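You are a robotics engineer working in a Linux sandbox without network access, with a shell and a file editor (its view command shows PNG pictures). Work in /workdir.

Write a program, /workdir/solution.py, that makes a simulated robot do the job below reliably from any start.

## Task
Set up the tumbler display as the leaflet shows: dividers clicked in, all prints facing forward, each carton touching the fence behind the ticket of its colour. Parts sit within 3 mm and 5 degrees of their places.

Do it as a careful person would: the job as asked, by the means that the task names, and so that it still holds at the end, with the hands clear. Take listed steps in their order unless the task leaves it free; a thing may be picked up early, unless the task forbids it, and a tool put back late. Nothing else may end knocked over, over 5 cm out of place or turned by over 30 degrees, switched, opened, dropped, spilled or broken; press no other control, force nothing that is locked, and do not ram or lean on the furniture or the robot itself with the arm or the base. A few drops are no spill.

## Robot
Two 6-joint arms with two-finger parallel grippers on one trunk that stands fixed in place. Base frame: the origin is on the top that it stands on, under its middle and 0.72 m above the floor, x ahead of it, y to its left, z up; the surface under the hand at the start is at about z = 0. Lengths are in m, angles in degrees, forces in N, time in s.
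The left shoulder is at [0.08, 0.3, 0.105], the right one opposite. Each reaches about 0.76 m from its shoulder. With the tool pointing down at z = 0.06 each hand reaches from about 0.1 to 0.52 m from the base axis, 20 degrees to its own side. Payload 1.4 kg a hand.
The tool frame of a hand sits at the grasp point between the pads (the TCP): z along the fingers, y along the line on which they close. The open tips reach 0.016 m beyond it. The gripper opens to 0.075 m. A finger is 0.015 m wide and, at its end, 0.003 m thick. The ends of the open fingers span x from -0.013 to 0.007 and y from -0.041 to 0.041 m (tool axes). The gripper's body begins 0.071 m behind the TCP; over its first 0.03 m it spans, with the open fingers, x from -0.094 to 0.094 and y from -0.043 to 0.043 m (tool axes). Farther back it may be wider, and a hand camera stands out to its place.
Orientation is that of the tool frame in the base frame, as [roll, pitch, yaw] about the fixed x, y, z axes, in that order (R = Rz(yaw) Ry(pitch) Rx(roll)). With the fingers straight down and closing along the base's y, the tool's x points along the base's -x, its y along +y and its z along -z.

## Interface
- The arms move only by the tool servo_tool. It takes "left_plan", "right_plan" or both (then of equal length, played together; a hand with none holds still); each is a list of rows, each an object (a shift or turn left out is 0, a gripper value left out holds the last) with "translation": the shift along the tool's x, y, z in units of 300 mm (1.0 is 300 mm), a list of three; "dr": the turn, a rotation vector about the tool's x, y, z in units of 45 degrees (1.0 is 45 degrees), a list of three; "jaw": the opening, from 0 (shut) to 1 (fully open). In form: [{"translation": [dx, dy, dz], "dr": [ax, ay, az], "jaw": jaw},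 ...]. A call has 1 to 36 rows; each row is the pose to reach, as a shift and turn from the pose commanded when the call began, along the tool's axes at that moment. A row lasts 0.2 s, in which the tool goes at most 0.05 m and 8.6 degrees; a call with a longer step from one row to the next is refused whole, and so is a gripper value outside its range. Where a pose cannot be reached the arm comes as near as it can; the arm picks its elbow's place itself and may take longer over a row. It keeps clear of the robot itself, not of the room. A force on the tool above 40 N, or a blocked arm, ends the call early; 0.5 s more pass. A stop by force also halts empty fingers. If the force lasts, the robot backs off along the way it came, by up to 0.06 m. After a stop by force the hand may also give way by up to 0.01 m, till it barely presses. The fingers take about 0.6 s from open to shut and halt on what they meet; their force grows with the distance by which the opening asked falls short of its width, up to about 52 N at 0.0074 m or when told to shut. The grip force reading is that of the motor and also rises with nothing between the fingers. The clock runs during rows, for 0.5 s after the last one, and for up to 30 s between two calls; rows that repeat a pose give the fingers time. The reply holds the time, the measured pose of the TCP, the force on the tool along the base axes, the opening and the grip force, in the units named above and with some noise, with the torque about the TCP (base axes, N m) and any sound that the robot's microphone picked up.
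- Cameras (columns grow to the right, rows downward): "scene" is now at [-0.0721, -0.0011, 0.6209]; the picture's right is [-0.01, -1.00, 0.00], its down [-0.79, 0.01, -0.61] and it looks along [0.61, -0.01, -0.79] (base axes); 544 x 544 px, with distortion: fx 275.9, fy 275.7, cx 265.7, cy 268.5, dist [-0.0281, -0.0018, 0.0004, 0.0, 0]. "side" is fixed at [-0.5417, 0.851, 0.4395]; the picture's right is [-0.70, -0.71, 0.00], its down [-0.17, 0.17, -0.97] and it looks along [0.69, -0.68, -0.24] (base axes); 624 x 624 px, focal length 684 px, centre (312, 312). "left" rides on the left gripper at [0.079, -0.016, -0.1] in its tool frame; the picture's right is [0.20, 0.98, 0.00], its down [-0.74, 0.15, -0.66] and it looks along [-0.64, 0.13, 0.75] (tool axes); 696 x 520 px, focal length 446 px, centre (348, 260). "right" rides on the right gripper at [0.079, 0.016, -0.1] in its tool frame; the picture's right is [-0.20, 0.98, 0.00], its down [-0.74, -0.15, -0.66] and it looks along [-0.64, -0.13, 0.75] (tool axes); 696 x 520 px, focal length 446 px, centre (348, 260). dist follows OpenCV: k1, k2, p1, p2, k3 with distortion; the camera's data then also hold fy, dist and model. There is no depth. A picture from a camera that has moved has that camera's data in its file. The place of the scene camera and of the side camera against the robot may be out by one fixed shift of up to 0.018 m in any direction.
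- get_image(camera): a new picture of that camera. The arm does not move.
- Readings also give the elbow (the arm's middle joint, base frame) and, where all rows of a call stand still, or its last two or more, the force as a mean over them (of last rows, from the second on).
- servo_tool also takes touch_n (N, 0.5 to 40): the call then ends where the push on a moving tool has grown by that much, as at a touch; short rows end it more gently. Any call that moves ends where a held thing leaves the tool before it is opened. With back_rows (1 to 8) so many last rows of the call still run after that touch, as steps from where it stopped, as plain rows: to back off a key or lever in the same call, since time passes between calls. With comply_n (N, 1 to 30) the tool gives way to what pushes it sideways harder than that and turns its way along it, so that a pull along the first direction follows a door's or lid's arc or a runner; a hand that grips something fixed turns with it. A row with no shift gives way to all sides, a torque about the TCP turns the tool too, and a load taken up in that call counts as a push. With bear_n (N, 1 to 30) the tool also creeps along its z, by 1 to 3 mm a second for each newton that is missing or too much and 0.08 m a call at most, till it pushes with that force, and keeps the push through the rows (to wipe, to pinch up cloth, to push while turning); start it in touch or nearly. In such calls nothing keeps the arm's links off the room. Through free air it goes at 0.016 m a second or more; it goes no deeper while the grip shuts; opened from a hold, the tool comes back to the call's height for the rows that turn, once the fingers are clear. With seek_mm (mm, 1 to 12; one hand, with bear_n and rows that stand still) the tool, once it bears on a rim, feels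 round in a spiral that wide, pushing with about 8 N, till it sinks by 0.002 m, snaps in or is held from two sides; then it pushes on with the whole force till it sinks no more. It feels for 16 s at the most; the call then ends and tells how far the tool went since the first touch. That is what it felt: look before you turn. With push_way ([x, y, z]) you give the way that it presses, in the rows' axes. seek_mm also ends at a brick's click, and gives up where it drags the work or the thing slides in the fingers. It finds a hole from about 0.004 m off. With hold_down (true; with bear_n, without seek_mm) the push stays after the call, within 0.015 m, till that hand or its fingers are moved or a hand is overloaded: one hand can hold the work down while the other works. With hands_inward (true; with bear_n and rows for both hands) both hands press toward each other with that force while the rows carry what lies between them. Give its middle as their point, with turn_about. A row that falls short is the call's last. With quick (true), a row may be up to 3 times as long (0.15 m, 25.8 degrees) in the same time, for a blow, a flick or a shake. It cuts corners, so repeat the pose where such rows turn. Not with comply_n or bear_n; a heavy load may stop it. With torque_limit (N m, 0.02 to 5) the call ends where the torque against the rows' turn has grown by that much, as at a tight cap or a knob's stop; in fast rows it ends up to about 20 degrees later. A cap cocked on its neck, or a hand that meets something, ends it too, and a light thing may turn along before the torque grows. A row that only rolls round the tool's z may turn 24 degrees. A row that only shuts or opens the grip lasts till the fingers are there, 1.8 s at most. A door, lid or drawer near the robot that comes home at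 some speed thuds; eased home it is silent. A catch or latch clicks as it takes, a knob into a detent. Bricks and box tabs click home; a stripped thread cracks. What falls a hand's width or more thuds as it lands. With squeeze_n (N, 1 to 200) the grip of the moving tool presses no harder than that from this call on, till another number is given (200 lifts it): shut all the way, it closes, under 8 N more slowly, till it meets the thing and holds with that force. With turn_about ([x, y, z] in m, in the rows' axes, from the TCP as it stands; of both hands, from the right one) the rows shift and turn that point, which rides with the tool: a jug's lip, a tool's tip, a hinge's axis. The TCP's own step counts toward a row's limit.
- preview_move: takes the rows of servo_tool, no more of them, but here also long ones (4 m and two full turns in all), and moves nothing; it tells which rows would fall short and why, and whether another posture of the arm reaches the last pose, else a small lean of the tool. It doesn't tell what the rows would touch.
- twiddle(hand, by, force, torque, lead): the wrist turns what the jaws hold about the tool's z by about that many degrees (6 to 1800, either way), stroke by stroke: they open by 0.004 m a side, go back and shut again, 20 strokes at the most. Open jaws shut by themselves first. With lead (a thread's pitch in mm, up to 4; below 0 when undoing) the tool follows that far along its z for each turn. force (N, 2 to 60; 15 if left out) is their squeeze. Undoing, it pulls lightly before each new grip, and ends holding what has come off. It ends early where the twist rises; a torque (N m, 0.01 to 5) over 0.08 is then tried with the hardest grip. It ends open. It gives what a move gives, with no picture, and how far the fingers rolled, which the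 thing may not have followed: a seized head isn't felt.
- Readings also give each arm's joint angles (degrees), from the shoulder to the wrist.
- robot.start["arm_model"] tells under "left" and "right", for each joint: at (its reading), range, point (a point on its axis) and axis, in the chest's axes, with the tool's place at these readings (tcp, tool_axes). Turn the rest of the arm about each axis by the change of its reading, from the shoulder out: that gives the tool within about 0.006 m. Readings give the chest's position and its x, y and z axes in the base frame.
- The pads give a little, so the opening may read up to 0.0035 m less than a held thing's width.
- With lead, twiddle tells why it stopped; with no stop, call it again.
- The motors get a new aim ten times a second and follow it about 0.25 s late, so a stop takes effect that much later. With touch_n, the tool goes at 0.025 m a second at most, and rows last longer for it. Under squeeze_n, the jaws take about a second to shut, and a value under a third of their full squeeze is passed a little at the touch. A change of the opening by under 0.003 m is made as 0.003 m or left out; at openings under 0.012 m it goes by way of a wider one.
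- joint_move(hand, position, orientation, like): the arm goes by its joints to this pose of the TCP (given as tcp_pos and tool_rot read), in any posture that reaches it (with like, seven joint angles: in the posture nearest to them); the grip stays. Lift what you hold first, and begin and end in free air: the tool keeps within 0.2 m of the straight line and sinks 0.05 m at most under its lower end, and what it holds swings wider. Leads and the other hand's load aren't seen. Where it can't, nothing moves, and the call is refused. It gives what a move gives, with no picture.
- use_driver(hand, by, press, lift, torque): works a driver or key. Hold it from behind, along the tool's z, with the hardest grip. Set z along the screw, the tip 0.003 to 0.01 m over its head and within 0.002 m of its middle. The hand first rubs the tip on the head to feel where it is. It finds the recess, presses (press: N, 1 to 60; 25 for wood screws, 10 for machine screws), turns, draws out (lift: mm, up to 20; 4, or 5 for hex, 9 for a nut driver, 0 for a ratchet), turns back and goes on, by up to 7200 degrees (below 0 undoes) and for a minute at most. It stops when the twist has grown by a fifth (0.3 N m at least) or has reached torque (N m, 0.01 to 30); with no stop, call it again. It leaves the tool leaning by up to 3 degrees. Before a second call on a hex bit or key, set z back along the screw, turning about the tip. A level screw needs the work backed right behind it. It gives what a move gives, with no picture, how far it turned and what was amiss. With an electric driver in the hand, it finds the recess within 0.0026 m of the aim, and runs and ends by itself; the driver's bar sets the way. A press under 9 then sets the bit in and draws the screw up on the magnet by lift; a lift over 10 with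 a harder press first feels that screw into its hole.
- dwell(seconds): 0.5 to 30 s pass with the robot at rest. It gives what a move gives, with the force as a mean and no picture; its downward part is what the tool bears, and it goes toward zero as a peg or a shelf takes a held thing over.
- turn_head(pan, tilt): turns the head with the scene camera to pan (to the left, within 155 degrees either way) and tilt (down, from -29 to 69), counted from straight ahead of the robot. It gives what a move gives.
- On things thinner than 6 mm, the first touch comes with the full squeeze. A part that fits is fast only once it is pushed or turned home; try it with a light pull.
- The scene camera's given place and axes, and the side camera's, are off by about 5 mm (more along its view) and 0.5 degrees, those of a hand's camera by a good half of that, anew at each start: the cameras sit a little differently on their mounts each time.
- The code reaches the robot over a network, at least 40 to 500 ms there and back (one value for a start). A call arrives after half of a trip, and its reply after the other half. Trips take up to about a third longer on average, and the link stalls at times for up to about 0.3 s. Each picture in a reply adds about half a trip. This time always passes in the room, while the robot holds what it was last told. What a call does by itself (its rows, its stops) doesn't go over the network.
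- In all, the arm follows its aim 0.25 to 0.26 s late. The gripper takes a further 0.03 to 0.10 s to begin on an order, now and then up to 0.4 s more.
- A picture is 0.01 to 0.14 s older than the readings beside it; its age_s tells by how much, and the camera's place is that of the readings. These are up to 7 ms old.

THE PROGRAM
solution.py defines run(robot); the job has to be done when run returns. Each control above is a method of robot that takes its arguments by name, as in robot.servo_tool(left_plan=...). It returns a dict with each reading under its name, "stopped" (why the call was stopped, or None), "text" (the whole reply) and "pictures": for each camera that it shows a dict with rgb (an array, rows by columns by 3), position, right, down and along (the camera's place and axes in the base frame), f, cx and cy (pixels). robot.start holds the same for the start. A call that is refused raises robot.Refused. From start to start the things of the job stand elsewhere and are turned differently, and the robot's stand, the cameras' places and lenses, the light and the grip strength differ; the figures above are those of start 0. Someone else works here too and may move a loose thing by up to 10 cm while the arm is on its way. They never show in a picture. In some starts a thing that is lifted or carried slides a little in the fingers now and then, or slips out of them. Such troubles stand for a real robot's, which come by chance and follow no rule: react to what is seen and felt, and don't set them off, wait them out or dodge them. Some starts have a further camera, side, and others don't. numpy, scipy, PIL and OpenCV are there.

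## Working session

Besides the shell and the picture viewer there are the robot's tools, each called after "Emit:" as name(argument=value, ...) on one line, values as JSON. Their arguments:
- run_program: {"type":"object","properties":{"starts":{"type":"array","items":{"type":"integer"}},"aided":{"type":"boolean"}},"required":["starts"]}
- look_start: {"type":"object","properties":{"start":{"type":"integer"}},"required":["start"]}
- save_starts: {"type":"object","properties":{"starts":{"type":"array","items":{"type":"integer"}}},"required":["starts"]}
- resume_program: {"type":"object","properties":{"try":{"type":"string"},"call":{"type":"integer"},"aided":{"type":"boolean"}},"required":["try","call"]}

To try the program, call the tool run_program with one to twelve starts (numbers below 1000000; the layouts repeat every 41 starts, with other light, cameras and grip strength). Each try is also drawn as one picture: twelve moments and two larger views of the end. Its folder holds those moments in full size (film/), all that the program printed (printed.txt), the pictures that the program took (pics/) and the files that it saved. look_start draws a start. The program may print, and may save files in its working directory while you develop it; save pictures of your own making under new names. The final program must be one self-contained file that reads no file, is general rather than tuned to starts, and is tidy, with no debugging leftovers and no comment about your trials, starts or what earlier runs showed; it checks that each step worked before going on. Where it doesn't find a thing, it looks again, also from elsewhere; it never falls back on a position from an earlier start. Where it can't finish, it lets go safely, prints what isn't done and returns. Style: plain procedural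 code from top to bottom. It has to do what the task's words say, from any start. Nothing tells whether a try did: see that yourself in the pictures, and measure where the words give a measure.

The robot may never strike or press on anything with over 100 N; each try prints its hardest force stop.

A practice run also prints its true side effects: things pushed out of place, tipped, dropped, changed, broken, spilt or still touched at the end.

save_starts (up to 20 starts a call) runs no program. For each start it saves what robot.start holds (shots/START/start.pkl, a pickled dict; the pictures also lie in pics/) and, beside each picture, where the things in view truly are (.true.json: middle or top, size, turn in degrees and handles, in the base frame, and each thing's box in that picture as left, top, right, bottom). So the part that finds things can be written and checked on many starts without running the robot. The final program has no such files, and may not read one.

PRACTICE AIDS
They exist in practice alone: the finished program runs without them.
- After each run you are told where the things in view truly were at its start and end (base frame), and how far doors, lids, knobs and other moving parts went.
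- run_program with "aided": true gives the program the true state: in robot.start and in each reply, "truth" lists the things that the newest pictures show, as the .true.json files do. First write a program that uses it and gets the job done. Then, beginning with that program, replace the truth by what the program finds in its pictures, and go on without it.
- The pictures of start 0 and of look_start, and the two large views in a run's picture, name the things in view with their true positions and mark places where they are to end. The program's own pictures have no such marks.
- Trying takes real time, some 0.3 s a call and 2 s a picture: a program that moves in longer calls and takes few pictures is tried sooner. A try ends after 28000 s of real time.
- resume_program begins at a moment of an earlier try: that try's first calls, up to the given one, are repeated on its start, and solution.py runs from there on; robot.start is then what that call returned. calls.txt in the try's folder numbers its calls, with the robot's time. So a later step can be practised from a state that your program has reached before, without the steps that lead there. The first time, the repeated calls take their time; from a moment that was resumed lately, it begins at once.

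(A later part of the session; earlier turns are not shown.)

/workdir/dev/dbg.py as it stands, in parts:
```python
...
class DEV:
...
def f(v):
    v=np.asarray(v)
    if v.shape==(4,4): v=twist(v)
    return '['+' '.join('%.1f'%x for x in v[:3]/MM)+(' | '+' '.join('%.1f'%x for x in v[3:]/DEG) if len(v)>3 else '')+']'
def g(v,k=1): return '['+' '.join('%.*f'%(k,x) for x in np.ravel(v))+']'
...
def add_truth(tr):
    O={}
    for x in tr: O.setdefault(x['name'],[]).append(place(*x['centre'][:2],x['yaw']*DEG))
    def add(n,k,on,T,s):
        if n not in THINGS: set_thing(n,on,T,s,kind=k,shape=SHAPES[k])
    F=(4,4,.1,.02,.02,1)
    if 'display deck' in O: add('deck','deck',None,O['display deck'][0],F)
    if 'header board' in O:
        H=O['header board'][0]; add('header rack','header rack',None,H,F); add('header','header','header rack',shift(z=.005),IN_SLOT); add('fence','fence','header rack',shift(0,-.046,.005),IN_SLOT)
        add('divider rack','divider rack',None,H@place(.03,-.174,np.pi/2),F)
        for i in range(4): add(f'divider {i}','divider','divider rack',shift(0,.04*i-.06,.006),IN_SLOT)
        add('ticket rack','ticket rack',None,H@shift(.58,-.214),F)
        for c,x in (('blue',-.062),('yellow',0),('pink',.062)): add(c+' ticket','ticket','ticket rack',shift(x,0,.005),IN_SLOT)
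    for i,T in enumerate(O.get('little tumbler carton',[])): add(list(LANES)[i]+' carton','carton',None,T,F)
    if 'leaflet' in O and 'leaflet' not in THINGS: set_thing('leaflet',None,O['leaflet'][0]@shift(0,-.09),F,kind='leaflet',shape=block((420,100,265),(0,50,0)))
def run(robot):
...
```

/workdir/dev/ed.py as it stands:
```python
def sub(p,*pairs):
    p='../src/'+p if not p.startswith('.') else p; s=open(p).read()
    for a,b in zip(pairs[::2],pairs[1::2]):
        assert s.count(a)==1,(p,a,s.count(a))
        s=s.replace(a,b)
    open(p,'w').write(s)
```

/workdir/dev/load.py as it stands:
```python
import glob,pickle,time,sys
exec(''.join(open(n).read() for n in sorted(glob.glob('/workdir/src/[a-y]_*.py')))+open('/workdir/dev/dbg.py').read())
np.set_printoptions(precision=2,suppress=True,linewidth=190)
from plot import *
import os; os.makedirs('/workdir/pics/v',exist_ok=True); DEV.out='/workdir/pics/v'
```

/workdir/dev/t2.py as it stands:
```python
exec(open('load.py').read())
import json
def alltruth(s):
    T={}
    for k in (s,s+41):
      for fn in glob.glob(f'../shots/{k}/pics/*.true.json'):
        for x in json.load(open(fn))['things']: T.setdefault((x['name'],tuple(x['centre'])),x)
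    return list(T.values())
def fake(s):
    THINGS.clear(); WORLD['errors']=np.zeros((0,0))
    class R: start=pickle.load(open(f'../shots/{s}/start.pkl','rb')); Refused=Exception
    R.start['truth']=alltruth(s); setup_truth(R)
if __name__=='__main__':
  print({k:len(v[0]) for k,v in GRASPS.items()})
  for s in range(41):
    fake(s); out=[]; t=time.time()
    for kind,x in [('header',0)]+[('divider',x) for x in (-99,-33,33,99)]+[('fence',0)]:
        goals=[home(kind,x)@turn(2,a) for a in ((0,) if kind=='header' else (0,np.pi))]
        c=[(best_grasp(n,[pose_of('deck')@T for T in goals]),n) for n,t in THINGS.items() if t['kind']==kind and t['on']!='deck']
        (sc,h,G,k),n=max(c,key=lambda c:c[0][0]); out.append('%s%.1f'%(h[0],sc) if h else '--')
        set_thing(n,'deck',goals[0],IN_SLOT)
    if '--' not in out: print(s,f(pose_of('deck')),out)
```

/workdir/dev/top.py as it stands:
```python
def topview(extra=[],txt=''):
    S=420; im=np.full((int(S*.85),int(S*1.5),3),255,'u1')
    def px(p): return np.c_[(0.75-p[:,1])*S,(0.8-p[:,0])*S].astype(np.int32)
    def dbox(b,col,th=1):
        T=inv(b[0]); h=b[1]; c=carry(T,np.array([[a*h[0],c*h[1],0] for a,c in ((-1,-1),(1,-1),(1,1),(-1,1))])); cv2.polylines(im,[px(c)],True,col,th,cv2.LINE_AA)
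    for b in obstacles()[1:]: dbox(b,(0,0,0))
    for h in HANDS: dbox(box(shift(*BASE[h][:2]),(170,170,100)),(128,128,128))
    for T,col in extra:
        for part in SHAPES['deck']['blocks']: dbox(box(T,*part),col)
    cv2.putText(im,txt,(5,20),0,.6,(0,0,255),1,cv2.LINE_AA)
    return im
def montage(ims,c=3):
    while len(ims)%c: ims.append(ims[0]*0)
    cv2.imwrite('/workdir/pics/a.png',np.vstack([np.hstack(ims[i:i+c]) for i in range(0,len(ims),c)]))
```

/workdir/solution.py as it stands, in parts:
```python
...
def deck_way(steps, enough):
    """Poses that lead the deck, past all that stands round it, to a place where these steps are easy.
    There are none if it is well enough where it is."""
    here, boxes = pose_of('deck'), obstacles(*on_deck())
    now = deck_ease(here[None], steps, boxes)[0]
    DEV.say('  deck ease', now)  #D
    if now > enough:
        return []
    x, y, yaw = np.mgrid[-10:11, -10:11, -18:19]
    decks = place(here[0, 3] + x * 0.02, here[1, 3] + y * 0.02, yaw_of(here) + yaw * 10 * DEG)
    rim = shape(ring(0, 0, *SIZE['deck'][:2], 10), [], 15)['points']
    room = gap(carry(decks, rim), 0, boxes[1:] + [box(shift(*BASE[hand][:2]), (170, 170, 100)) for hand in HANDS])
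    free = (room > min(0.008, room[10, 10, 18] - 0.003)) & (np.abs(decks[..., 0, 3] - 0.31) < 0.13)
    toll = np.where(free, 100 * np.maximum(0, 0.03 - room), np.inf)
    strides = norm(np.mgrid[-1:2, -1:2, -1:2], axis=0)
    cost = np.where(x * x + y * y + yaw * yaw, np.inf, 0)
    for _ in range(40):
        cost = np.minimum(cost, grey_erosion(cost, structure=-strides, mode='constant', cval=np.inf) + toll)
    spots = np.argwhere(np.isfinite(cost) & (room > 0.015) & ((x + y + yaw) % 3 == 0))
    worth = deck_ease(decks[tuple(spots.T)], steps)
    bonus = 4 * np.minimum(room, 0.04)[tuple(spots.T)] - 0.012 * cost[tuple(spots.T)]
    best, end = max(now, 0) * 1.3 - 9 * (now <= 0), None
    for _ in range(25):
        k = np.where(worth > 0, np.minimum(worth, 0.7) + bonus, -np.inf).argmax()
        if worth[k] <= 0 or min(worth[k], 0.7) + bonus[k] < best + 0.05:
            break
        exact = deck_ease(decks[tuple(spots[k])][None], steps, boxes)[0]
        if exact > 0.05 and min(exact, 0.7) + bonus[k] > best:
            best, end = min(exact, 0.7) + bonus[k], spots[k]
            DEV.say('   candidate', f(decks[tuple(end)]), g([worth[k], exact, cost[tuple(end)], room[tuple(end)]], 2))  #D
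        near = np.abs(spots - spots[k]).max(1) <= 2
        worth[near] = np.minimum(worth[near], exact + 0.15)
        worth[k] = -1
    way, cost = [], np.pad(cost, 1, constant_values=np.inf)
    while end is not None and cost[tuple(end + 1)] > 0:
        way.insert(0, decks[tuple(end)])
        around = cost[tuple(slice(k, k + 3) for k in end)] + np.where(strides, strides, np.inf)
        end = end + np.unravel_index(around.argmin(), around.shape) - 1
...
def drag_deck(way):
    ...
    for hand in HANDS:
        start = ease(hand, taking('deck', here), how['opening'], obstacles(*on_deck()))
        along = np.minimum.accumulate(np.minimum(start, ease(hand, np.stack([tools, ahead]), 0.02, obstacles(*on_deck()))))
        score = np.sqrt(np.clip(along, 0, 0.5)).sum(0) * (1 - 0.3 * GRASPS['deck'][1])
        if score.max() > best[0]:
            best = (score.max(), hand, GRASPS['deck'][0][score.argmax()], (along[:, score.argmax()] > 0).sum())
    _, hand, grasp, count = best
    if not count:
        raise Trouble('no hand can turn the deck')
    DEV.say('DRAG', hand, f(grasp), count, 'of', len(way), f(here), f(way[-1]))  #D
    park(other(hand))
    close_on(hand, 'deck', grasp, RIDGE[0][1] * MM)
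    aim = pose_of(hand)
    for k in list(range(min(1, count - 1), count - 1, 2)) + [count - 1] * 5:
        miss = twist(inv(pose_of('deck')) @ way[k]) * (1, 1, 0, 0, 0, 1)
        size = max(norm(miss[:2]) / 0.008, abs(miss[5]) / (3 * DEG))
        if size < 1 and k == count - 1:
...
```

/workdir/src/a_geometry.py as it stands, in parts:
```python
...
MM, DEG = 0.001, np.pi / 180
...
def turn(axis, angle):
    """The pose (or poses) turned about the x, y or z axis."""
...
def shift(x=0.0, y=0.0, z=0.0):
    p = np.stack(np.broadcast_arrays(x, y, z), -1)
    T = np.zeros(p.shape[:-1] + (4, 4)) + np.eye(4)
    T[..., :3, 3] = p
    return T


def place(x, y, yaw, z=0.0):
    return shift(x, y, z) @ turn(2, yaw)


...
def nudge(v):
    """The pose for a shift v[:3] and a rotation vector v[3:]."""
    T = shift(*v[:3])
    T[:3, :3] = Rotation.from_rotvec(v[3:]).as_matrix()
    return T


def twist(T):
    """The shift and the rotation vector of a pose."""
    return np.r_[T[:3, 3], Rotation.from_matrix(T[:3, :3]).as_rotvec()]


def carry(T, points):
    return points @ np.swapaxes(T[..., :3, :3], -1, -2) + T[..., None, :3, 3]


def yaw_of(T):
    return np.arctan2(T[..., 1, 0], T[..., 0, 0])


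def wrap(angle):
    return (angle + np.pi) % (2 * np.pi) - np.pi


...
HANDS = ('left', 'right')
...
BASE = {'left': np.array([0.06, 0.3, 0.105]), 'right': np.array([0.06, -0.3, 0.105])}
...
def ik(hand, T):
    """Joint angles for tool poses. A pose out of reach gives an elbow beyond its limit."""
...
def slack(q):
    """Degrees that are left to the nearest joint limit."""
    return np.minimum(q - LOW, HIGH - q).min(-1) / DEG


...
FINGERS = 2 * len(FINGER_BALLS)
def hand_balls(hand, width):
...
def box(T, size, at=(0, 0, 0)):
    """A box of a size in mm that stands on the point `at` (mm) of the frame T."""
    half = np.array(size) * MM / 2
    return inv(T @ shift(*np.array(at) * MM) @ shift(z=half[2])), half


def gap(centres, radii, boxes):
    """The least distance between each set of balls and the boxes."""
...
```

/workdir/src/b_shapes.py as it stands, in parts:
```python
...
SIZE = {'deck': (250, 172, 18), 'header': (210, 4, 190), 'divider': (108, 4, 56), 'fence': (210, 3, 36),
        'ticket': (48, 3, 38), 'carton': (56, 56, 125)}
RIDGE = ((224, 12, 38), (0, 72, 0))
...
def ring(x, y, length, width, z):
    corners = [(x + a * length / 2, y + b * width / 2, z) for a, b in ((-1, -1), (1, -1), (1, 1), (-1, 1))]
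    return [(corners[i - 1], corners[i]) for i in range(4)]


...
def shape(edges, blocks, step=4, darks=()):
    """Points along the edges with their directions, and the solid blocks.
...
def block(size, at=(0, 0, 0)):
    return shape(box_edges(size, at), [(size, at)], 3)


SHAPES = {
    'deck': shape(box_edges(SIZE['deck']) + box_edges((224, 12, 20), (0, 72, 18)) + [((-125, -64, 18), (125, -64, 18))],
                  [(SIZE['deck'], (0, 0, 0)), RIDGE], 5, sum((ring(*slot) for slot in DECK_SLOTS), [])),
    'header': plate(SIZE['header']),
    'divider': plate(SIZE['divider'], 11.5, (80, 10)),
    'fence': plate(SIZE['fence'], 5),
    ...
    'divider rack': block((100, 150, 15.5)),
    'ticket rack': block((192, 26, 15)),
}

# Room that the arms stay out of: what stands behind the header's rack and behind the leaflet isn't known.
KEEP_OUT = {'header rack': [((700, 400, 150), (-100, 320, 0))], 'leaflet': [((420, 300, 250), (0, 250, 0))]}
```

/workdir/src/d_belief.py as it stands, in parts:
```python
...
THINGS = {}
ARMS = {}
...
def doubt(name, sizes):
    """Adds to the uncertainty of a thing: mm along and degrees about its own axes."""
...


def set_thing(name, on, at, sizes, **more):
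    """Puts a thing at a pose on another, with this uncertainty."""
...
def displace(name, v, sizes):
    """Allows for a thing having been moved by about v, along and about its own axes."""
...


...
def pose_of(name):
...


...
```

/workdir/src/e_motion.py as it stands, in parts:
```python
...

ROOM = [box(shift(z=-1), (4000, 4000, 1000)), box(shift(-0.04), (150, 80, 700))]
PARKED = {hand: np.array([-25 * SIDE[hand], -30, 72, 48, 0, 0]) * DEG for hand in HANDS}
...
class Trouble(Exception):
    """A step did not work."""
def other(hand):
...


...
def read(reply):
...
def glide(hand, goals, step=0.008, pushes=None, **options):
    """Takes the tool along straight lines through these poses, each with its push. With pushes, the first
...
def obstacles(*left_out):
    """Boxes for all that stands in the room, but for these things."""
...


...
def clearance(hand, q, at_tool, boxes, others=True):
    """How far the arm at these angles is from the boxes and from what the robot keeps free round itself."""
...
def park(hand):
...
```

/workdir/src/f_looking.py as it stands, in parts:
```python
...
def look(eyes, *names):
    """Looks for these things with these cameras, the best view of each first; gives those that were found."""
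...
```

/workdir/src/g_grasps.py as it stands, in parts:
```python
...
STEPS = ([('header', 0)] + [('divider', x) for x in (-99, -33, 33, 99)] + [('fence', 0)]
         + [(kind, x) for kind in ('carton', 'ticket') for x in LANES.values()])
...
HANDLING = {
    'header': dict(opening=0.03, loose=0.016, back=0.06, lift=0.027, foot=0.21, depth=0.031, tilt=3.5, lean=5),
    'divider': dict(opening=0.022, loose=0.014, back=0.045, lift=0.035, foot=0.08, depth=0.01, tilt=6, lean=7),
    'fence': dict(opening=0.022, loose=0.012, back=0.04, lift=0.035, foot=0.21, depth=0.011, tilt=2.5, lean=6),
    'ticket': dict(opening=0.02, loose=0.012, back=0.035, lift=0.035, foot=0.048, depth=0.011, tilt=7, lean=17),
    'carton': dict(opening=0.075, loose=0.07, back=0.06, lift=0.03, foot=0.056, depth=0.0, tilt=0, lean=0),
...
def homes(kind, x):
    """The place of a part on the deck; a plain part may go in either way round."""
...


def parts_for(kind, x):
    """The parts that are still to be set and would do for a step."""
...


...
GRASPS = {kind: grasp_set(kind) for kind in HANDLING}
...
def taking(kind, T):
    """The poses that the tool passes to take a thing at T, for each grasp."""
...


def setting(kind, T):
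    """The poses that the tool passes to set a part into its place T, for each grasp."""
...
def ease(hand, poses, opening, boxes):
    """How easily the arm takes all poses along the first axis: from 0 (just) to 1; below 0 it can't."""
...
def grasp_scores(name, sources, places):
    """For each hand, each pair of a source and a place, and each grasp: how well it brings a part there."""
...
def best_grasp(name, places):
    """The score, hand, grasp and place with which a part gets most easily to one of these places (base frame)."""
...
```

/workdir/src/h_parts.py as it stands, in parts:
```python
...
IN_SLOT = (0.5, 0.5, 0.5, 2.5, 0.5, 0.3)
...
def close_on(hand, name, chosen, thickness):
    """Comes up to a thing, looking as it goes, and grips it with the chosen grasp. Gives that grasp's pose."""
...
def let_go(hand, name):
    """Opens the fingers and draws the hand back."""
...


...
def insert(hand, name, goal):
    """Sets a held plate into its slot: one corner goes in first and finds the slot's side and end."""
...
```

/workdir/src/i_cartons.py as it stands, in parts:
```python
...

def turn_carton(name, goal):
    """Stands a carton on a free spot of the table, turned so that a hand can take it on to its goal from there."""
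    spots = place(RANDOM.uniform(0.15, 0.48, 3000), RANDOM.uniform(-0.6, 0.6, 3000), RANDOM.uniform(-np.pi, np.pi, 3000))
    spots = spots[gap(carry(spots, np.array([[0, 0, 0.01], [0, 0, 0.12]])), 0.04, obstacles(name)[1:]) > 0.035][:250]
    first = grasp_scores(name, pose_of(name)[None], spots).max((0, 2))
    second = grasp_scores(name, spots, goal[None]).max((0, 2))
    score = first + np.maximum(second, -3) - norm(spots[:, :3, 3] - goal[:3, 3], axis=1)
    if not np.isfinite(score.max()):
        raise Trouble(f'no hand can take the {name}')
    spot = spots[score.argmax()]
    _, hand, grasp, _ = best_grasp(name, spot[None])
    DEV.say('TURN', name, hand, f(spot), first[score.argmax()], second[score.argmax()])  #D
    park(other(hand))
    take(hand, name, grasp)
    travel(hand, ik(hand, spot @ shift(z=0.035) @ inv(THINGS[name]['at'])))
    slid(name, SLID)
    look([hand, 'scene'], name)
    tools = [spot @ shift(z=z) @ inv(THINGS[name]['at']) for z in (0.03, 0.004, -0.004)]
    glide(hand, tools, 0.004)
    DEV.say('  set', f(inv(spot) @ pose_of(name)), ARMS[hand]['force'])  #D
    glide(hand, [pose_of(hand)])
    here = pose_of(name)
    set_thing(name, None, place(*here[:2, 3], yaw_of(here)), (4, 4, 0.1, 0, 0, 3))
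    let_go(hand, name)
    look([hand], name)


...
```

```bash
cd /workdir/dev; cat > ../src/j_deck.py <<'E'

# ---------------------------------------------------------------- turning the deck to where the arms can work on it


def deck_ease(decks, steps, boxes=None):
    """For each of the steps to come and each pose of the deck: how easy the hardest step up to that one would be.
    With boxes (and one pose) the arms' room is checked too."""
    built = [box(np.eye(4), *part) for part in SHAPES['deck']['blocks']]
    built += [box(homes(kind, x)[0], SIZE[kind]) for kind, x in STEPS if (kind, x) not in steps]
    least = np.ones((len(steps) + 1, len(decks)))
    for k, (kind, x) in enumerate(steps):
        how, alive = HANDLING[kind], np.flatnonzero(least[k] > 0)
        best = np.zeros(len(alive))
        room = boxes and boxes + [(to_box @ inv(decks[0]), half) for to_box, half in built]
        gone = [name for step in steps[:k] if step[0] != kind for name in parts_for(*step)]
        for hand in HANDS if len(alive) else ():
            body = hand_balls(hand, how['loose'])[FINGERS:]
            takes = [ease(hand, taking(kind, pose_of(name)), how['opening'], obstacles(name, *gone, *on_deck()))
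                     for name in parts_for(kind, x) if kind != 'carton']
            take = np.sort(takes, 0)[-1 - sum(step[0] == kind == 'divider' for step in steps[:k])] if takes else 1
            for home in homes(kind, x):
                tools = setting(kind, home)
                limit = np.minimum(take, gap(carry(tools, body[:, :3]), body[:, 3], built).min(0) / 0.015)
                limit = np.minimum(limit, 1.2 - 0.7 * GRASPS[kind][1])
                for some in np.array_split(np.flatnonzero(limit > 0), 8):
                    poses = decks[alive, None] @ tools[:, None, some]
                    best = np.maximum(best, np.minimum(ease(hand, poses, how['loose'], room), limit[some]).max(1, initial=0))
        least[k + 1] = 0
        least[k + 1, alive] = np.minimum(least[k, alive], best)
        built.append(box(homes(kind, x)[0], SIZE[kind]))
    return least[1:]


def worth_of(eases):
    """How good a pose of the deck is: the more steps in a row are easy there, and above all the next, the better."""
    eases = np.minimum(eases, 0.6)
    return (2 * eases.mean(0) + eases[0]) / 1.8


def on_deck():
    return ['deck'] + [name for name, thing in THINGS.items() if thing['on'] == 'deck']


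def deck_way(steps, now):
    """Poses that lead the deck, past all that stands round it, to a place that is worth clearly more for these
    steps than now; and that place's worth."""
    here, boxes = pose_of('deck'), obstacles(*on_deck())
    x, y, yaw = np.mgrid[-10:11, -10:11, -18:19]
    decks = place(here[0, 3] + x * 0.02, here[1, 3] + y * 0.02, yaw_of(here) + yaw * 10 * DEG)
    rim = shape(ring(0, 0, *SIZE['deck'][:2], 10), [], 15)['points']
    room = gap(carry(decks, rim), 0, boxes[1:] + [box(shift(*BASE[hand][:2]), (100, 210, 100)) for hand in HANDS])
    free = (room > min(0.008, room[10, 10, 18] - 0.003)) & (np.abs(decks[..., 0, 3] - 0.31) < max(0.13, abs(here[0, 3] - 0.31) + 0.01))
    toll = np.where(free, 100 * np.maximum(0, 0.03 - room), np.inf)
    strides = norm(np.mgrid[-1:2, -1:2, -1:2], axis=0)
    cost = np.where(x * x + y * y + yaw * yaw, np.inf, 0)
    for _ in range(40):
        cost = np.minimum(cost, grey_erosion(cost, structure=-strides, mode='constant', cval=np.inf) + toll)
    spots = np.argwhere(np.isfinite(cost) & (room > 0.015) & ((x + y + yaw) % 3 == 0))
    worth = worth_of(deck_ease(decks[tuple(spots.T)], steps))
    bonus = 3 * np.minimum(room - 0.04, 0)[tuple(spots.T)] - 0.006 * cost[tuple(spots.T)]
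    best, end = (1.15 * now + 0.03 if now > 0.05 else -1, now), None
    for _ in range(30 if len(spots) else 0):
        k = np.where(worth > 0, worth + bonus, -np.inf).argmax()
        if worth[k] <= 0 or worth[k] + bonus[k] < best[0] + 0.03 * (end is not None):
            break
        exact = worth_of(deck_ease(decks[tuple(spots[k])][None], steps, boxes))[0]
        if exact > now + 0.03 and exact + bonus[k] > best[0]:
            best, end = (exact + bonus[k], exact), spots[k]
            DEV.say('   candidate', f(decks[tuple(end)]), g([worth[k], exact, cost[tuple(end)], room[tuple(end)]], 2))  #D
        near = np.abs(spots - spots[k]).max(1) <= 2
        worth[near] = np.minimum(worth[near], exact + 0.1)
        worth[k] = 0
    way, cost = [], np.pad(cost, 1, constant_values=np.inf)
    while end is not None and cost[tuple(end + 1)] > 0:
        way.insert(0, decks[tuple(end)])
        around = cost[tuple(slice(k, k + 3) for k in end)] + np.where(strides, strides, np.inf)
        end = end + np.unravel_index(around.argmin(), around.shape) - 1
    return way, best[1]


def deck_grasp(way):
    """The hand, the handle (the deck's ridge, or the header once that is in it) and the grasp that bring the deck
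    farthest along these poses, and over how many of them."""
    handle = 'header' if THINGS['header']['on'] == 'deck' else 'deck'
    here, grasps, best = pose_of('deck'), inv(pose_of('deck')) @ pose_of(handle) @ GRASPS[handle][0], (0, None, None, 0)
    lead = np.clip(wrap(yaw_of(way[-1]) - yaw_of(here)), -25 * DEG, 25 * DEG)
    tools = np.array(way)[:, None] @ grasps
    ahead = shift(*tools[..., :3, 3].T).swapaxes(0, 1)
    ahead = ahead @ turn(2, lead) @ inv(ahead) @ tools
    for hand in HANDS:
        start = ease(hand, taking(handle, pose_of(handle))[:2], HANDLING[handle]['opening'], obstacles(handle))
        along = np.minimum.accumulate(np.minimum(start, ease(hand, np.stack([tools, ahead]), 0.02, obstacles(*on_deck()))))
        score = np.sqrt(np.clip(along, 0, 0.5)).sum(0) * (1 - 0.3 * GRASPS[handle][1] - 2 * grasps[:, 2, 3])
        if score.max() > best[0]:
            best = (score.max(), hand, score.argmax(), (along[:, score.argmax()] > 0).sum())
    if not best[3]:
        raise Trouble('no hand can turn the deck')
    return best[1], handle, best[2], best[3]


def drag_deck(way):
    """Slides the deck along these poses, as far as one grip allows. The grip gives, so the hand has to lead."""
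    hand, handle, chosen, count = deck_grasp(way)
    DEV.say('DRAG', hand, handle, f(GRASPS[handle][0][chosen]), count, 'of', len(way), f(pose_of('deck')), f(way[-1]))  #D
    park(other(hand))
    close_on(hand, handle, chosen, (RIDGE[0] if handle == 'deck' else SIZE[handle])[1] * MM)
    aim, grasp, way = pose_of(hand), inv(pose_of('deck')) @ pose_of(hand), np.array(way[:count])
    for _ in range(count + 6):
        misses = np.array([twist(inv(pose_of('deck')) @ T) for T in way]) * (1, 1, 0, 0, 0, 1)
        sizes = np.hypot(norm(misses[:, :2], axis=1) / 0.02, misses[:, 5] / (10 * DEG))
        if sizes[-1] < 0.4:
            break
        k = min(sizes.argmin() + (2 if sizes.min() < 1 else 1), count - 1)
        miss = misses[k] * min(0.9, 2 / sizes[k])
        goal = pose_of('deck') @ nudge(miss) @ inv(pose_of('deck')) @ aim
        lag = twist(inv(pose_of('deck') @ nudge(miss) @ grasp) @ goal)
        if slack(ik(hand, goal)) < 0 or norm(lag[:3]) > 0.07 or norm(lag[3:]) > 48 * DEG:
            break
        before = pose_of(hand)
        stop = glide(hand, [aim, goal], 0.008, np.zeros((2, 6)))
        aim, moved = goal, twist(inv(pose_of('deck')) @ pose_of(hand) @ inv(before) @ pose_of('deck'))
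        displace('deck', moved * (0.8, 0.8, 0, 0, 0, 0.7), (10, 10, 0, 0, 0, 6))
        found = look(['scene', hand], 'deck')
        DEV.say('  drag', k, f(inv(way[k]) @ pose_of('deck')), 'lag', f(lag), 'grip', f(inv(pose_of('deck') @ grasp) @ pose_of(hand)), ARMS[hand]['width'], ARMS[hand]['force'])  #D
        if stop or not found or ARMS[hand]['width'] < 0.0015:
            break
    glide(hand, [aim, pose_of('deck') @ grasp], 0.008, np.zeros((2, 6)))
    let_go(hand, handle)
    doubt('deck', (5, 5, 0, 0, 0, 3))
    look(['scene', hand], 'deck')


def arrange(steps):
    """Brings the deck to where the next steps are easy; cartons that hem it in are set aside first."""
    aside = []
    for attempt in range(7):
        eases = deck_ease(pose_of('deck')[None], steps, obstacles(*on_deck()))
        now = worth_of(eases)[0]
        DEV.say('  deck ease', g(eases, 2), now)  #D
        if now > 0.6 or (eases[0, 0] > 0.25 and (steps != STEPS or attempt > 1)):
            return
        way, worth = deck_way(steps, now)
        cartons = [name for name, thing in THINGS.items() if thing['kind'] == 'carton' and thing['on'] is None
                   and name not in aside and norm(pose_of(name)[:2, 3] - pose_of('deck')[:2, 3]) < 0.3]
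        if worth < 0.25 and cartons:
            aside.append(min(cartons, key=lambda name: norm(pose_of(name)[:2, 3] - pose_of('deck')[:2, 3])))
            move_carton(aside[-1])
        elif way:
            drag_deck(way)
        else:
            return
E
python3 - <<'E'
from ed import sub
sub('b_shapes.py',"""    'ticket rack': block((192, 26, 15)),
""","""    'ticket rack': block((192, 26, 15)),
    'leaflet': block((420, 3, 306)),
""","[((420, 300, 250), (0, 250, 0))]}","[((420, 250, 306), (0, 125, 0))]}\nLEAFLET_LEAN = turn(0, -30 * DEG)")
sub('./dbg.py',"O['leaflet'][0]@shift(0,-.09),F,kind='leaflet',shape=block((420,100,265),(0,50,0)))","O['leaflet'][0]@shift(0,-.094)@LEAFLET_LEAN,(4,4,4,1,1,1),kind='leaflet',shape=SHAPES['leaflet'])")
sub('e_motion.py',"box(shift(-0.04), (150, 80, 700))]","box(shift(-0.04), (150, 80, 700)), box(np.eye(4), (100, 100, 100))]")
sub('i_cartons.py','''def turn_carton(name, goal):
    """Stands a carton on a free spot of the table, turned so that a hand can take it on to its goal from there."""
''','''def free_spot(name, goal):
    """A pose on the table to which a hand can bring a carton: one from which a hand can take it on to its goal,
    or without a goal, one that is out of the deck's way."""
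''',"""    first = grasp_scores(name, pose_of(name)[None], spots).max((0, 2))
    second = grasp_scores(name, spots, goal[None]).max((0, 2))
    score = first + np.maximum(second, -3) - norm(spots[:, :3, 3] - goal[:3, 3], axis=1)
""","""    score, far = grasp_scores(name, pose_of(name)[None], spots).max((0, 2)), norm(spots[:, :2, 3] - pose_of('deck')[:2, 3], axis=1)
    if goal is None:
        score += 4 * np.minimum(far, 0.45)
    else:
        score += np.maximum(grasp_scores(name, spots, goal[None]).max((0, 2)), -3) - far
""","""    spot = spots[score.argmax()]
""","""    return spots[score.argmax()]


def move_carton(name, goal=None):
    \"\"\"Stands a carton on another spot of the table.\"\"\"
    spot = free_spot(name, goal)
""",", first[score.argmax()], second[score.argmax()])",")")
E
cat > t3.py <<'E'
exec(open('t2.py').read().split("if __name__")[0]); exec(open('top.py').read())
DEV.say=lambda *a:DEV.log.append(a)
def drag_deck(way):
    h,handle,ch,n=deck_grasp(way); out.append('[%s%s %d/%d %s]'%(h[0],handle[0],n,len(way),g(twist(way[n-1])[[0,1,5]]/(MM,MM,DEG),0))); THINGS['deck']['at']=way[n-1]
def move_carton(name,goal=None):
    THINGS[name]['at']=free_spot(name,goal); out.append('aside' if goal is None else 't')
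for s in map(int,sys.argv[1:]) if sys.argv[1:] else range(41):
    fake(s); t=time.time(); DEV.log=[]; out=[]
    for h in HANDS: ARMS[h]['q']=PARKED[h]
    try:
      for i,(kind,x) in enumerate(STEPS):
        arrange(STEPS[i:]); goals=homes(kind,x)
        for k in range(3):
            (sc,h,G,k),n=max([(best_grasp(n,pose_of('deck')@goals),n) for n in parts_for(kind,x)],key=lambda c:c[0][0])
            if sc>-9 or kind!='carton': break
            move_carton(n,pose_of('deck')@goals[0])
        out.append('%s%.1f'%(h[0],sc)); set_thing(n,'deck',goals[k],IN_SLOT,done=True)
    except Trouble as e: out.append('TROUBLE '+str(e))
    print(s,' '.join(out),'%.0fs'%(time.time()-t),flush=True)
E
(timeout 570 python3 t3.py $(seq 0 2 40) > /tmp/a.txt & timeout 570 python3 t3.py $(seq 1 2 40) > /tmp/b.txt; wait); sort -n /tmp/a.txt /tmp/b.txt | sed 's/0\././g'
```

```text
0 [rd 4/4 [359 11 -138]] r.5 l.9 l.9 l.9 l.8 l.9 t l.9 t r.1 t r.9 r.8 r.7 r.9 11s
1 r.7 l.9 l.9 l.9 l.9 l.8 t r.9 t t r.9 r.2 [rh 5/9 [335 -131 -111]] r.8 r.5 r.9 8s
2 [rd 9/9 [305 -258 -75]] l.8 r.9 r.9 r.9 r.6 r.7 t l.8 t l.4 [lh 5/7 [285 -258 -25]] t r.9 [rh 2/2 [285 -298 -5]] r.8 r.9 r.9 14s
3 [rd 8/8 [271 -136 -164]] r.9 l.9 l.9 l.9 r.6 l.7 r.2 t r.9 t r.7 [rh 8/11 [251 -156 -84]] [lh 3/3 [251 -156 -54]] r.8 r.9 r.9 10s
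4 [rd 3/3 [254 -147 -167]] r.9 l.9 l.9 l.9 r.6 l.7 r.9 t r.9 t r.6 [rh 8/16 [234 -147 -87]] [lh 3/3 [254 -167 -57]] r.7 r.8 r.9 7s
5 aside aside l-inf [rh 1/9 [287 101 31]] TROUBLE no hand can turn the deck 9s
6 [rd 4/4 [280 -82 -99]] r.9 l.9 l.9 l.8 [rh 9/12 [280 -82 171]] [lh 3/3 [280 -82 141]] l.6 l.8 r.2 t l.2 TROUBLE no hand can take the blue carton 9s
7 [rd 4/4 [322 11 -128]] r.5 l.9 l.9 l.9 l.8 l.9 r.9 t r.9 TROUBLE no hand can take the blue carton 6s
8 [rd 6/6 [345 -8 -140]] r.5 l.9 l.9 l.9 l.8 l.9 t l.7 t r.9 t r.9 r.8 r.8 r.9 7s
9 [ld 10/10 [263 16 -105]] r.6 l.9 l.9 l.9 l.8 l.9 t r.9 r.9 t r.9 r.9 r.9 r.9 6s
10 [ld 12/12 [273 18 -107]] r.6 l.9 l.9 l.9 l.8 l.9 t r.7 t r.9 t r.9 r.9 r.9 r.9 9s
11 [rd 10/10 [324 -149 176]] r.8 l.7 l.9 l.9 l.9 l.7 r.0 r.6 t r.8 [rh 7/10 [344 -189 -114]] r.6 [lh 3/3 [344 -189 -84]] r.8 r.9 9s
12 [rd 10/15 [241 143 -120]] r.5 l.8 l.8 l.9 l.9 l.5 t l.9 t r.8 t r.9 [rh 3/4 [281 83 -90]] r.6 r.8 r.9 12s
13 r.5 l.9 l.9 l.9 l.8 l.8 t l.9 t l.4 r.5 [rh 3/3 [386 -14 -141]] r.8 r.8 r.9 6s
14 [rd 11/11 [297 -189 -37]] l.7 r.7 r.9 r.8 r.4 r.7 t r.9 t r.5 t r.8 r.9 r.9 r.9 9s
15 [rd 4/4 [302 -253 -61]] l.6 r.8 r.8 r.9 r.9 r.7 t t l.7 t r.1 t r.6 r.9 r.9 r.9 15s
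16 [rd 7/7 [264 -54 -92]] r.9 l.9 l.9 l.8 l.6 l.8 t r.9 t r.9 t r.7 [lh 5/5 [224 -114 -42]] r.7 r.9 l-inf 11s
17 [rd 9/10 [345 -170 -1]] l.8 r.9 r.9 r.9 r.5 r.4 t r.9 t r.9 t r.9 r.9 r.9 r.9 11s
18 l.8 r.8 r.5 [lh 2/15 [254 -198 -99]] r.5 [lh 8/9 [274 -158 -19]] [rh 2/2 [274 -138 1]] r.5 r.7 t r.6 t r.9 t r.9 r.8 r.9 r.8 12s
19 [rd 10/10 [290 -246 -176]] r1.0 r.7 r.7 r.5 r.6 r.8 r.9 t r.9 r.3 [rh 7/17 [290 -246 -106]] [lh 3/3 [290 -246 -76]] r.9 r.9 r.9 9s
20 [ld 9/9 [236 -67 -99]] r.6 l.9 l.9 l.9 l.8 l.8 t r.9 t r.9 r.2 r.9 r.6 r.5 10s
21 [ld 1/1 [235 30 -107]] r.6 l.9 l.9 l.9 l.6 l.9 r.9 t r.9 t l.8 r.8 r.6 r.3 8s
22 [rd 2/2 [339 -205 -172]] r.9 l.7 l.8 l.9 l.9 r.6 t r.7 t r.9 t r.9 [rh 5/8 [339 -245 -122]] TROUBLE no hand can turn the deck 15s
23 [ld 9/9 [308 3 -106]] r.5 l.9 l.9 l.9 l.8 l.9 t l.9 t r.9 t r.8 r.9 r.9 r.9 10s
24 [rd 13/13 [267 -113 -166]] r.9 l.9 l.9 l.9 r.6 l.8 t r.9 r.2 r.5 [rh 6/10 [287 -173 -106]] [lh 4/4 [287 -193 -66]] r.8 r.9 r.9 8s
25 [rd 8/8 [323 -137 176]] r.8 l.8 l.9 l.9 l.9 l.7 r.1 t r.8 r.3 [rh 4/10 [283 -137 136]] [lh 6/6 [283 -137 76]] r.7 r.7 r.3 8s
26 [ld 15/15 [349 5 -134]] r.5 l.9 l.9 l.9 l.8 l.9 t l.9 r.9 r.8 r.8 r.8 r.9 10s
27 [ld 13/13 [311 1 -133]] r.5 l.9 l.9 l.9 l.8 l.9 t l.9 t r.9 t r.8 r.8 r.8 r.9 11s
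28 r.6 l.9 l.9 l.9 l.8 l.9 t l.8 t r.9 t r.9 r.4 [rh 2/2 [367 -4 -140]] r.8 r.9 8s
29 [ld 11/11 [323 8 -113]] r.6 l.9 l.9 l.9 l.8 l.9 r.2 t r.9 t r.9 r.9 r.9 r.9 9s
30 [rd 10/10 [329 -101 -115]] r.6 l.9 l.9 l.9 l.9 l.7 r.3 t r.9 t r.9 r.9 r.6 r.9 11s
31 [ld 10/10 [278 -6 -110]] r.5 l.9 l.9 l.9 l.8 l.9 r.2 t r.9 t r.9 r.9 r.9 r.9 10s
32 r.7 l.7 l.8 r.8 l.8 r.6 r.6 r.9 t r.8 [rh 4/8 [357 -246 -123]] [rh 1/4 [337 -246 -113]] [lh 3/3 [337 -246 -83]] r.8 r.9 r.9 6s
33 [ld 5/5 [323 -3 -114]] r.6 l.9 l.9 l.9 l.8 l.9 t l.8 t r.9 t r.9 r.9 r.9 r.9 11s
34 [rd 3/3 [344 -185 -4]] l.8 r.9 r.7 r.5 r.6 r.8 t r.9 r.9 r.2 r.9 r.9 r.9 8s
35 [ld 6/6 [274 4 -107]] r.5 l.9 l.9 l.9 l.8 l.9 l.4 r.9 t r.9 r.9 r.9 r.9 9s
36 [ld 8/8 [307 0 -109]] r.6 l.9 l.9 l.9 l.8 l.9 t r.9 t l.1 t r.2 r.9 r.9 r.9 11s
37 l.7 r.9 r.7 r.5 r.6 r.8 t r.5 t r.9 t r.9 r.8 r.9 r.9 10s
38 [ld 13/13 [337 2 -110]] r.6 l.9 l.9 l.9 l.8 l.9 t l.9 t r.9 t r.9 r.9 r.9 r.9 7s
39 [rd 5/5 [372 -219 -123]] r.6 r.9 r.9 r.9 r.9 r.5 t r.9 t t r.7 t r.7 [rh 1/4 [372 -219 -113]] TROUBLE no hand can turn the deck 12s
40 [rd 7/10 [322 -189 34]] [rd 9/14 [302 -189 124]] [rd 11/12 [362 -149 14]] [ld 1/1 [362 -129 4]] l.6 r.9 r.9 r.9 r.9 r.3 t r.8 r.9 t r.8 r.9 r.9 r.9 14s
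```

```bash
cd /workdir/dev; python3 - <<'E'
from ed import sub
sub('j_deck.py',"""        room = boxes and boxes + [(to_box @ inv(decks[0]), half) for to_box, half in built]
""","""        display = [(to_box @ inv(decks[0]), half) for to_box, half in built if boxes]
""","""        for hand in HANDS if len(alive) else ():
            body = hand_balls(hand, how['loose'])[FINGERS:]
            takes = [ease(hand, taking(kind, pose_of(name)), how['opening'], obstacles(name, *gone, *on_deck()))
                     for name in parts_for(kind, x) if kind != 'carton']
            take = np.sort(takes, 0)[-1 - sum(step[0] == kind == 'divider' for step in steps[:k])] if takes else 1
""","""        takes = np.sort([[ease(hand, taking(kind, pose_of(name)), how['opening'], obstacles(name, *gone, *on_deck()) + display)
                          for hand in HANDS] for name in parts_for(kind, x)], 0)[-1 - sum(s[0] == kind == 'divider' for s in steps[:k])]
        if kind == 'carton':
            takes[:] = takes.max()
        for hand, take in zip(HANDS, takes) if len(alive) else ():
            body = hand_balls(hand, how['loose'])[FINGERS:]
""","how['loose'], room), limit","how['loose'], boxes and boxes + display), limit",
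"""    eases = np.minimum(eases, 0.6)
    return (2 * eases.mean(0) + eases[0]) / 1.8
""","""    eases = np.sqrt(np.minimum(2 * eases, 1))
    return (eases[0] + eases.mean(0) + eases[-1]) / 3
""",
"the more steps in a row are easy there, and above all the next, the better.","from 0 to 1, by how many steps in a row are easy there.",
"0.006 * cost","0.004 * cost",
"""    best, end = (1.15 * now + 0.03 if now > 0.05 else -1, now), None
    for _ in range(30 if len(spots) else 0):
        k = np.where(worth > 0, worth + bonus, -np.inf).argmax()
        if worth[k] <= 0 or worth[k] + bonus[k] < best[0] + 0.03 * (end is not None):
            break
        exact = worth_of(deck_ease(decks[tuple(spots[k])][None], steps, boxes))[0]
        if exact > now + 0.03 and exact + bonus[k] > best[0]:
            best, end = (exact + bonus[k], exact), spots[k]
            DEV.say('   candidate', f(decks[tuple(end)]), g([worth[k], exact, cost[tuple(end)], room[tuple(end)]], 2))  #D
""","""    best, cost = (now + 0.03 if now > 0.1 else -1, [], now), np.pad(cost, 1, constant_values=np.inf)
    for _ in range(30 if len(spots) else 0):
        k = np.where(worth > 0, worth + bonus, -np.inf).argmax()
        if worth[k] <= 0 or worth[k] + bonus[k] < best[0] + 0.03:
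            break
        exact, way, cell = worth_of(deck_ease(decks[tuple(spots[k])][None], steps, boxes))[0], [], spots[k]
        while cost[tuple(cell + 1)] > 0:
            way.insert(0, decks[tuple(cell)])
            around = cost[tuple(slice(i, i + 3) for i in cell)] + np.where(strides, strides, np.inf)
            cell = cell + np.unravel_index(around.argmin(), around.shape) - 1
        if exact > now + 0.03 and exact + bonus[k] > best[0]:
            grips = grips_for(way)
            exact *= grips < 5
            if exact and exact + bonus[k] - 0.02 * grips > best[0]:
                best = exact + bonus[k] - 0.02 * grips, way, exact
                DEV.say('   candidate', f(way[-1]), g([worth[k], exact, bonus[k], grips], 2))  #D
""","""    way, cost = [], np.pad(cost, 1, constant_values=np.inf)
    while end is not None and cost[tuple(end + 1)] > 0:
        way.insert(0, decks[tuple(end)])
        around = cost[tuple(slice(k, k + 3) for k in end)] + np.where(strides, strides, np.inf)
        end = end + np.unravel_index(around.argmin(), around.shape) - 1
    return way, best[1]
""","""    return best[1:]
""",
"""    if not best[3]:
        raise Trouble('no hand can turn the deck')
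    return best[1], handle, best[2], best[3]
""","""    return best[1], handle, best[2], best[3]


def grips_for(way):
    \"\"\"How many grips it takes to bring the deck along these poses; 5 stands for too many.\"\"\"
    here, grips = THINGS['deck']['at'], 0
    while way and grips < 5:
        count = deck_grasp(way)[3]
        THINGS['deck']['at'], way, grips = way[count - 1], way[count:], grips + 1 if count else 5
    THINGS['deck']['at'] = here
    return grips
""",
"""The grip gives, so the hand has to lead.\"\"\"
    hand, handle, chosen, count = deck_grasp(way)
""","""The grip gives, so the hand has to lead.
    Gives the poses that are left.\"\"\"
    hand, handle, chosen, count = deck_grasp(way)
    if not count:
        return []
""",
"""    aim, grasp, way = pose_of(hand), inv(pose_of('deck')) @ pose_of(hand), np.array(way[:count])
""","""    aim, grasp = pose_of(hand), inv(pose_of('deck')) @ pose_of(hand)
""","for T in way]) *","for T in way[:count]]) *",
"""    look(['scene', hand], 'deck')


def arrange""","""    look(['scene', hand], 'deck')
    return way[sizes.argmin() + (sizes.min() < 0.8):]


def arrange""",
"if now > 0.6 or","if now > 0.8 or","worth < 0.25 and cartons","worth < 0.45 and cartons",
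"""        elif way:
            drag_deck(way)
        else:
            return
""","""        elif not way:
            return
        else:
            for _ in range(5):
                way = way and drag_deck(way)
""")
sub('i_cartons.py','''def free_spot(name, goal):
    """A pose on the table to which a hand can bring a carton: one from which a hand can take it on to its goal,
    or without a goal, one that is out of the deck's way."""
''','''def free_spot(name, goal):
    """A pose on the table to which a hand can bring a carton: one from which a hand can take it on to its goal,
    or without a goal, one that is out of the deck's way. Also gives the score of the worse of those grasps."""
''',"""    score, far = grasp_scores(name, pose_of(name)[None], spots).max((0, 2)), norm(spots[:, :2, 3] - pose_of('deck')[:2, 3], axis=1)
    if goal is None:
        score += 4 * np.minimum(far, 0.45)
    else:
        score += np.maximum(grasp_scores(name, spots, goal[None]).max((0, 2)), -3) - far
    if not np.isfinite(score.max()):
        raise Trouble(f'no hand can take the {name}')
    return spots[score.argmax()]


def move_carton(name, goal=None):
    \"\"\"Stands a carton on another spot of the table.\"\"\"
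    spot = free_spot(name, goal)
""","""    first, far = grasp_scores(name, pose_of(name)[None], spots).max((0, 2)), norm(spots[:, :2, 3] - pose_of('deck')[:2, 3], axis=1)
    second = first if goal is None else np.maximum(grasp_scores(name, spots, goal[None]).max((0, 2)), -3)
    k = (first + second + (8 * np.minimum(far, 0.45) if goal is None else -far)).argmax()
    return spots[k], min(first[k], second[k])


def move_carton(name, spot):
    \"\"\"Stands a carton on another spot of the table.\"\"\"
""")
sub('j_deck.py',"            move_carton(aside[-1])\n","""            spot, score = free_spot(aside[-1], None)
            if score > -1:
                move_carton(aside[-1], spot)
""")
open('../src/k_steps.py','w').write('''
# ---------------------------------------------------------------- the steps


def set_part(kind, x):
    """Does one step of the leaflet. A carton that no grasp brings straight to its place is turned on the table first."""
    goals = homes(kind, x)
    for turns in range(4):
        plans = {name: best_grasp(name, pose_of('deck') @ goals) for name in parts_for(kind, x)}
        name = max(plans, key=lambda name: plans[name][0])
        score, hand, chosen, k = plans[name]
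        if kind != 'carton' or score > 0.5 or turns == 3:
            break
        spot, better = free_spot(name, pose_of('deck') @ goals[0])
        if better <= score + 0.2:
            break
        move_carton(name, spot)
    DEV.say('PLAN', name, x, score, hand, k, f(GRASPS[kind][0][chosen]))  #D
    if score < -1:
        raise Trouble(f'no hand can bring the {name} to its place')
    park(other(hand))
    take(hand, name, chosen)
    (shelve if kind == 'carton' else insert)(hand, name, goals[k])
''')
E
cat > t3.py <<'E'
exec(open('t2.py').read().split("if __name__")[0]); exec(open('top.py').read())
def say(*a):
    if a[0]=='PLAN': out.append('%s%.1f'%(a[4][0],a[3]))
DEV.say=say
def drag_deck(way):
    h,handle,ch,n=deck_grasp(way)
    if not n: return []
    out.append('[%s%s %d/%d %s]'%(h[0],handle[0],n,len(way),g(twist(way[n-1])[[0,1,5]]/(MM,MM,DEG),0)[1:-1])); THINGS['deck']['at']=way[n-1]; return way[n:]
def move_carton(name,spot): THINGS[name]['at']=spot; out.append('t')
take=park=lambda *a:0
def insert(h,n,goal): set_thing(n,'deck',goal,IN_SLOT,done=True)
shelve=insert
for s in map(int,sys.argv[1:]) if sys.argv[1:] else range(41):
    fake(s); t=time.time(); DEV.log=[]; out=[]
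    for h in HANDS: ARMS[h]['q']=PARKED[h]
    try:
      for i,(kind,x) in enumerate(STEPS): arrange(STEPS[i:]); set_part(kind,x)
    except Trouble as e: out.append('TROUBLE '+str(e))
    print(s,' '.join(out),'%.0fs'%(time.time()-t),flush=True)
E
cat > all3.sh <<'E'
(timeout 570 python3 t3.py $(seq 0 2 40) > /tmp/a.txt 2>&1 & timeout 570 python3 t3.py $(seq 1 2 40) > /tmp/b.txt 2>&1; wait); sort -n /tmp/a.txt /tmp/b.txt | sed 's/0\././g; s/ [lr]\.[6-9]//g; s/ [lr]1.0//g'
E
bash all3.sh
cat > t8.py <<'E'
exec(open('t2.py').read().split("if __name__")[0])
fake(5)
for h in HANDS: ARMS[h]['q']=PARKED[h]
P=taking('header',pose_of('header')); q=ik('left',P); sl=slack(q)
for i in np.argsort(-sl.min(0))[:4]: print(f(GRASPS['header'][0][i]),g(sl[:,i]),g(q[:,i]/DEG,0),g(clearance('left',q[:,i],hand_balls('left',.03),obstacles('header'),False)/MM))
r=pickle.load(open('/workdir/shots/5/start.pkl','rb'))['arm_model']['right']; print(r['range'])
E
python3 t8.py
```

```text
0 [ld 3/3 299 11 -138] r.4 t t t t 11s
1 [rd 6/6 355 -91 -101] l.5 t t t t r.5 14s
2 [rd 9/9 305 -258 -75] t t t t [lh 5/7 285 -258 -25] [rh 2/2 305 -218 -5] t 18s
3 [rd 10/10 271 -96 176] r.4 t t t r.5 [rh 8/12 271 -156 -104] [lh 4/4 271 -156 -64] 13s
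4 [rd 3/3 254 -147 -167] t t [rh 8/16 234 -147 -87] [lh 8/8 234 -87 -7] 11s
5 t t l-inf TROUBLE no hand can bring the header to its place 6s
6 [rd 4/4 280 -82 -99] [rh 9/12 280 -82 171] [lh 3/3 280 -82 141] r.2 t l.1 l-inf TROUBLE no hand can bring the blue carton to its place 23s
7 [ld 2/2 282 11 -138] r.4 t t [rh 3/3 282 11 -108] 11s
8 [rd 6/6 325 12 -140] r.5 t t t 11s
9 [ld 10/10 263 16 -105] t t 12s
10 [ld 12/12 273 18 -107] t t t 14s
11 [rd 7/7 384 -169 6] l.4 r.5 t t t 12s
12 [rd 8/8 301 123 -140] l.5 l.5 t t r.4 [rh 3/3 261 103 -110] 16s
13 [rd 3/3 366 6 -141] r.5 t t t t 17s
14 [rd 11/11 297 -189 -37] r.4 t t r.5 t 11s
15 [rd 4/4 302 -253 -61] t t t r.1 t 14s
16 [ld 7/7 304 -94 -92] l.4 t t t [lh 4/4 244 -114 -52] l-inf TROUBLE no hand can bring the blue ticket to its place 12s
17 [rd 4/4 285 -230 -51] r.5 t t t t t 15s
18 t r.5 [lh 2/15 254 -198 -99] [rh 13/13 274 -178 131] r.4 t t t l-inf TROUBLE no hand can bring the pink carton to its place 17s
19 [rd 10/10 290 -246 -176] [rd 11/12 290 -246 -66] [rd 1/1 290 -246 -56] r.4 r.4 t l.5 r.2 t 16s
20 [ld 9/9 236 -67 -99] t t t r.5 13s
21 [rd 5/5 315 10 -107] t t t 16s
22 [rd 15/18 359 -205 -32] [rd 3/3 359 -145 -2] l.5 t 10s
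23 [ld 9/9 308 3 -106] r.5 t t t 11s
24 [rd 13/13 267 -113 -166] t t t [rh 6/10 287 -173 -106] [lh 4/4 287 -213 -66] 11s
25 [rd 9/9 403 -117 6] l.4 r.4 r.5 t t 8s
26 [ld 15/15 289 5 -134] r.4 t 7s
27 [ld 12/12 331 1 -143] r.4 t t t 18s
28 [rd 2/2 307 -4 -140] r.4 t t t 10s
29 [ld 10/10 303 8 -103] r.4 t t t 10s
30 [rd 10/10 329 -101 -115] t t t 10s
31 [ld 9/9 298 14 -100] r.4 t t t 12s
32 [rd 9/16 437 -226 -73] [rd 7/7 357 -206 -3] l.3 r.5 t t t 12s
33 [ld 4/4 303 -3 -104] r.4 t t t 9s
34 [rd 3/3 344 -185 -4] r.5 t t 10s
35 [ld 6/6 274 4 -107] r.5 t t 8s
36 [ld 7/7 267 20 -99] r.4 t t t t 13s
37 r.5 t t t 7s
38 [ld 12/12 297 22 -100] r.4 t t t 8s
39 [rd 8/8 412 -159 7] l.5 r.5 [lh 3/3 372 -179 -23] r.5 t t 23s
40 [rd 10/10 362 -169 4] l.4 t t 7s
[80.0 0.0 100.0 | -0.0 -145.0 -0.0] [3.9 -5.4 -2.3] [-15 43 63 84 -34 72 -21 50 51 93 -32 64 -15 43 57 90 -34 72] [38.1 48.1 59.4]
[80.0 0.0 100.0 | -0.0 -135.0 -0.0] [0.8 -11.1 -5.0] [-17 47 62 87 -43 67 -23 55 47 99 -40 59 -17 46 57 93 -43 67] [21.8 49.0 36.3]
[80.0 0.0 70.0 | -0.0 -125.0 -0.0] [1.2 -12.8 -3.7] [-18 54 64 87 -51 60 -25 63 47 101 -48 51 -18 52 60 92 -51 60] [22.7 32.7 22.7]
[80.0 0.0 130.0 | -0.0 -145.0 -0.0] [-3.0 -13.5 -10.2] [-15 43 56 91 -34 72 -21 51 42 101 -32 64 -15 44 48 98 -34 72] [61.9 68.2 77.1]
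[[-148.0, 173.0], [-88.0, 118.0], [0.0, 0.0], [2.0, 175.0], [-88.0, 88.0], [2.0, 178.0], [-118.0, 118.0]]
```

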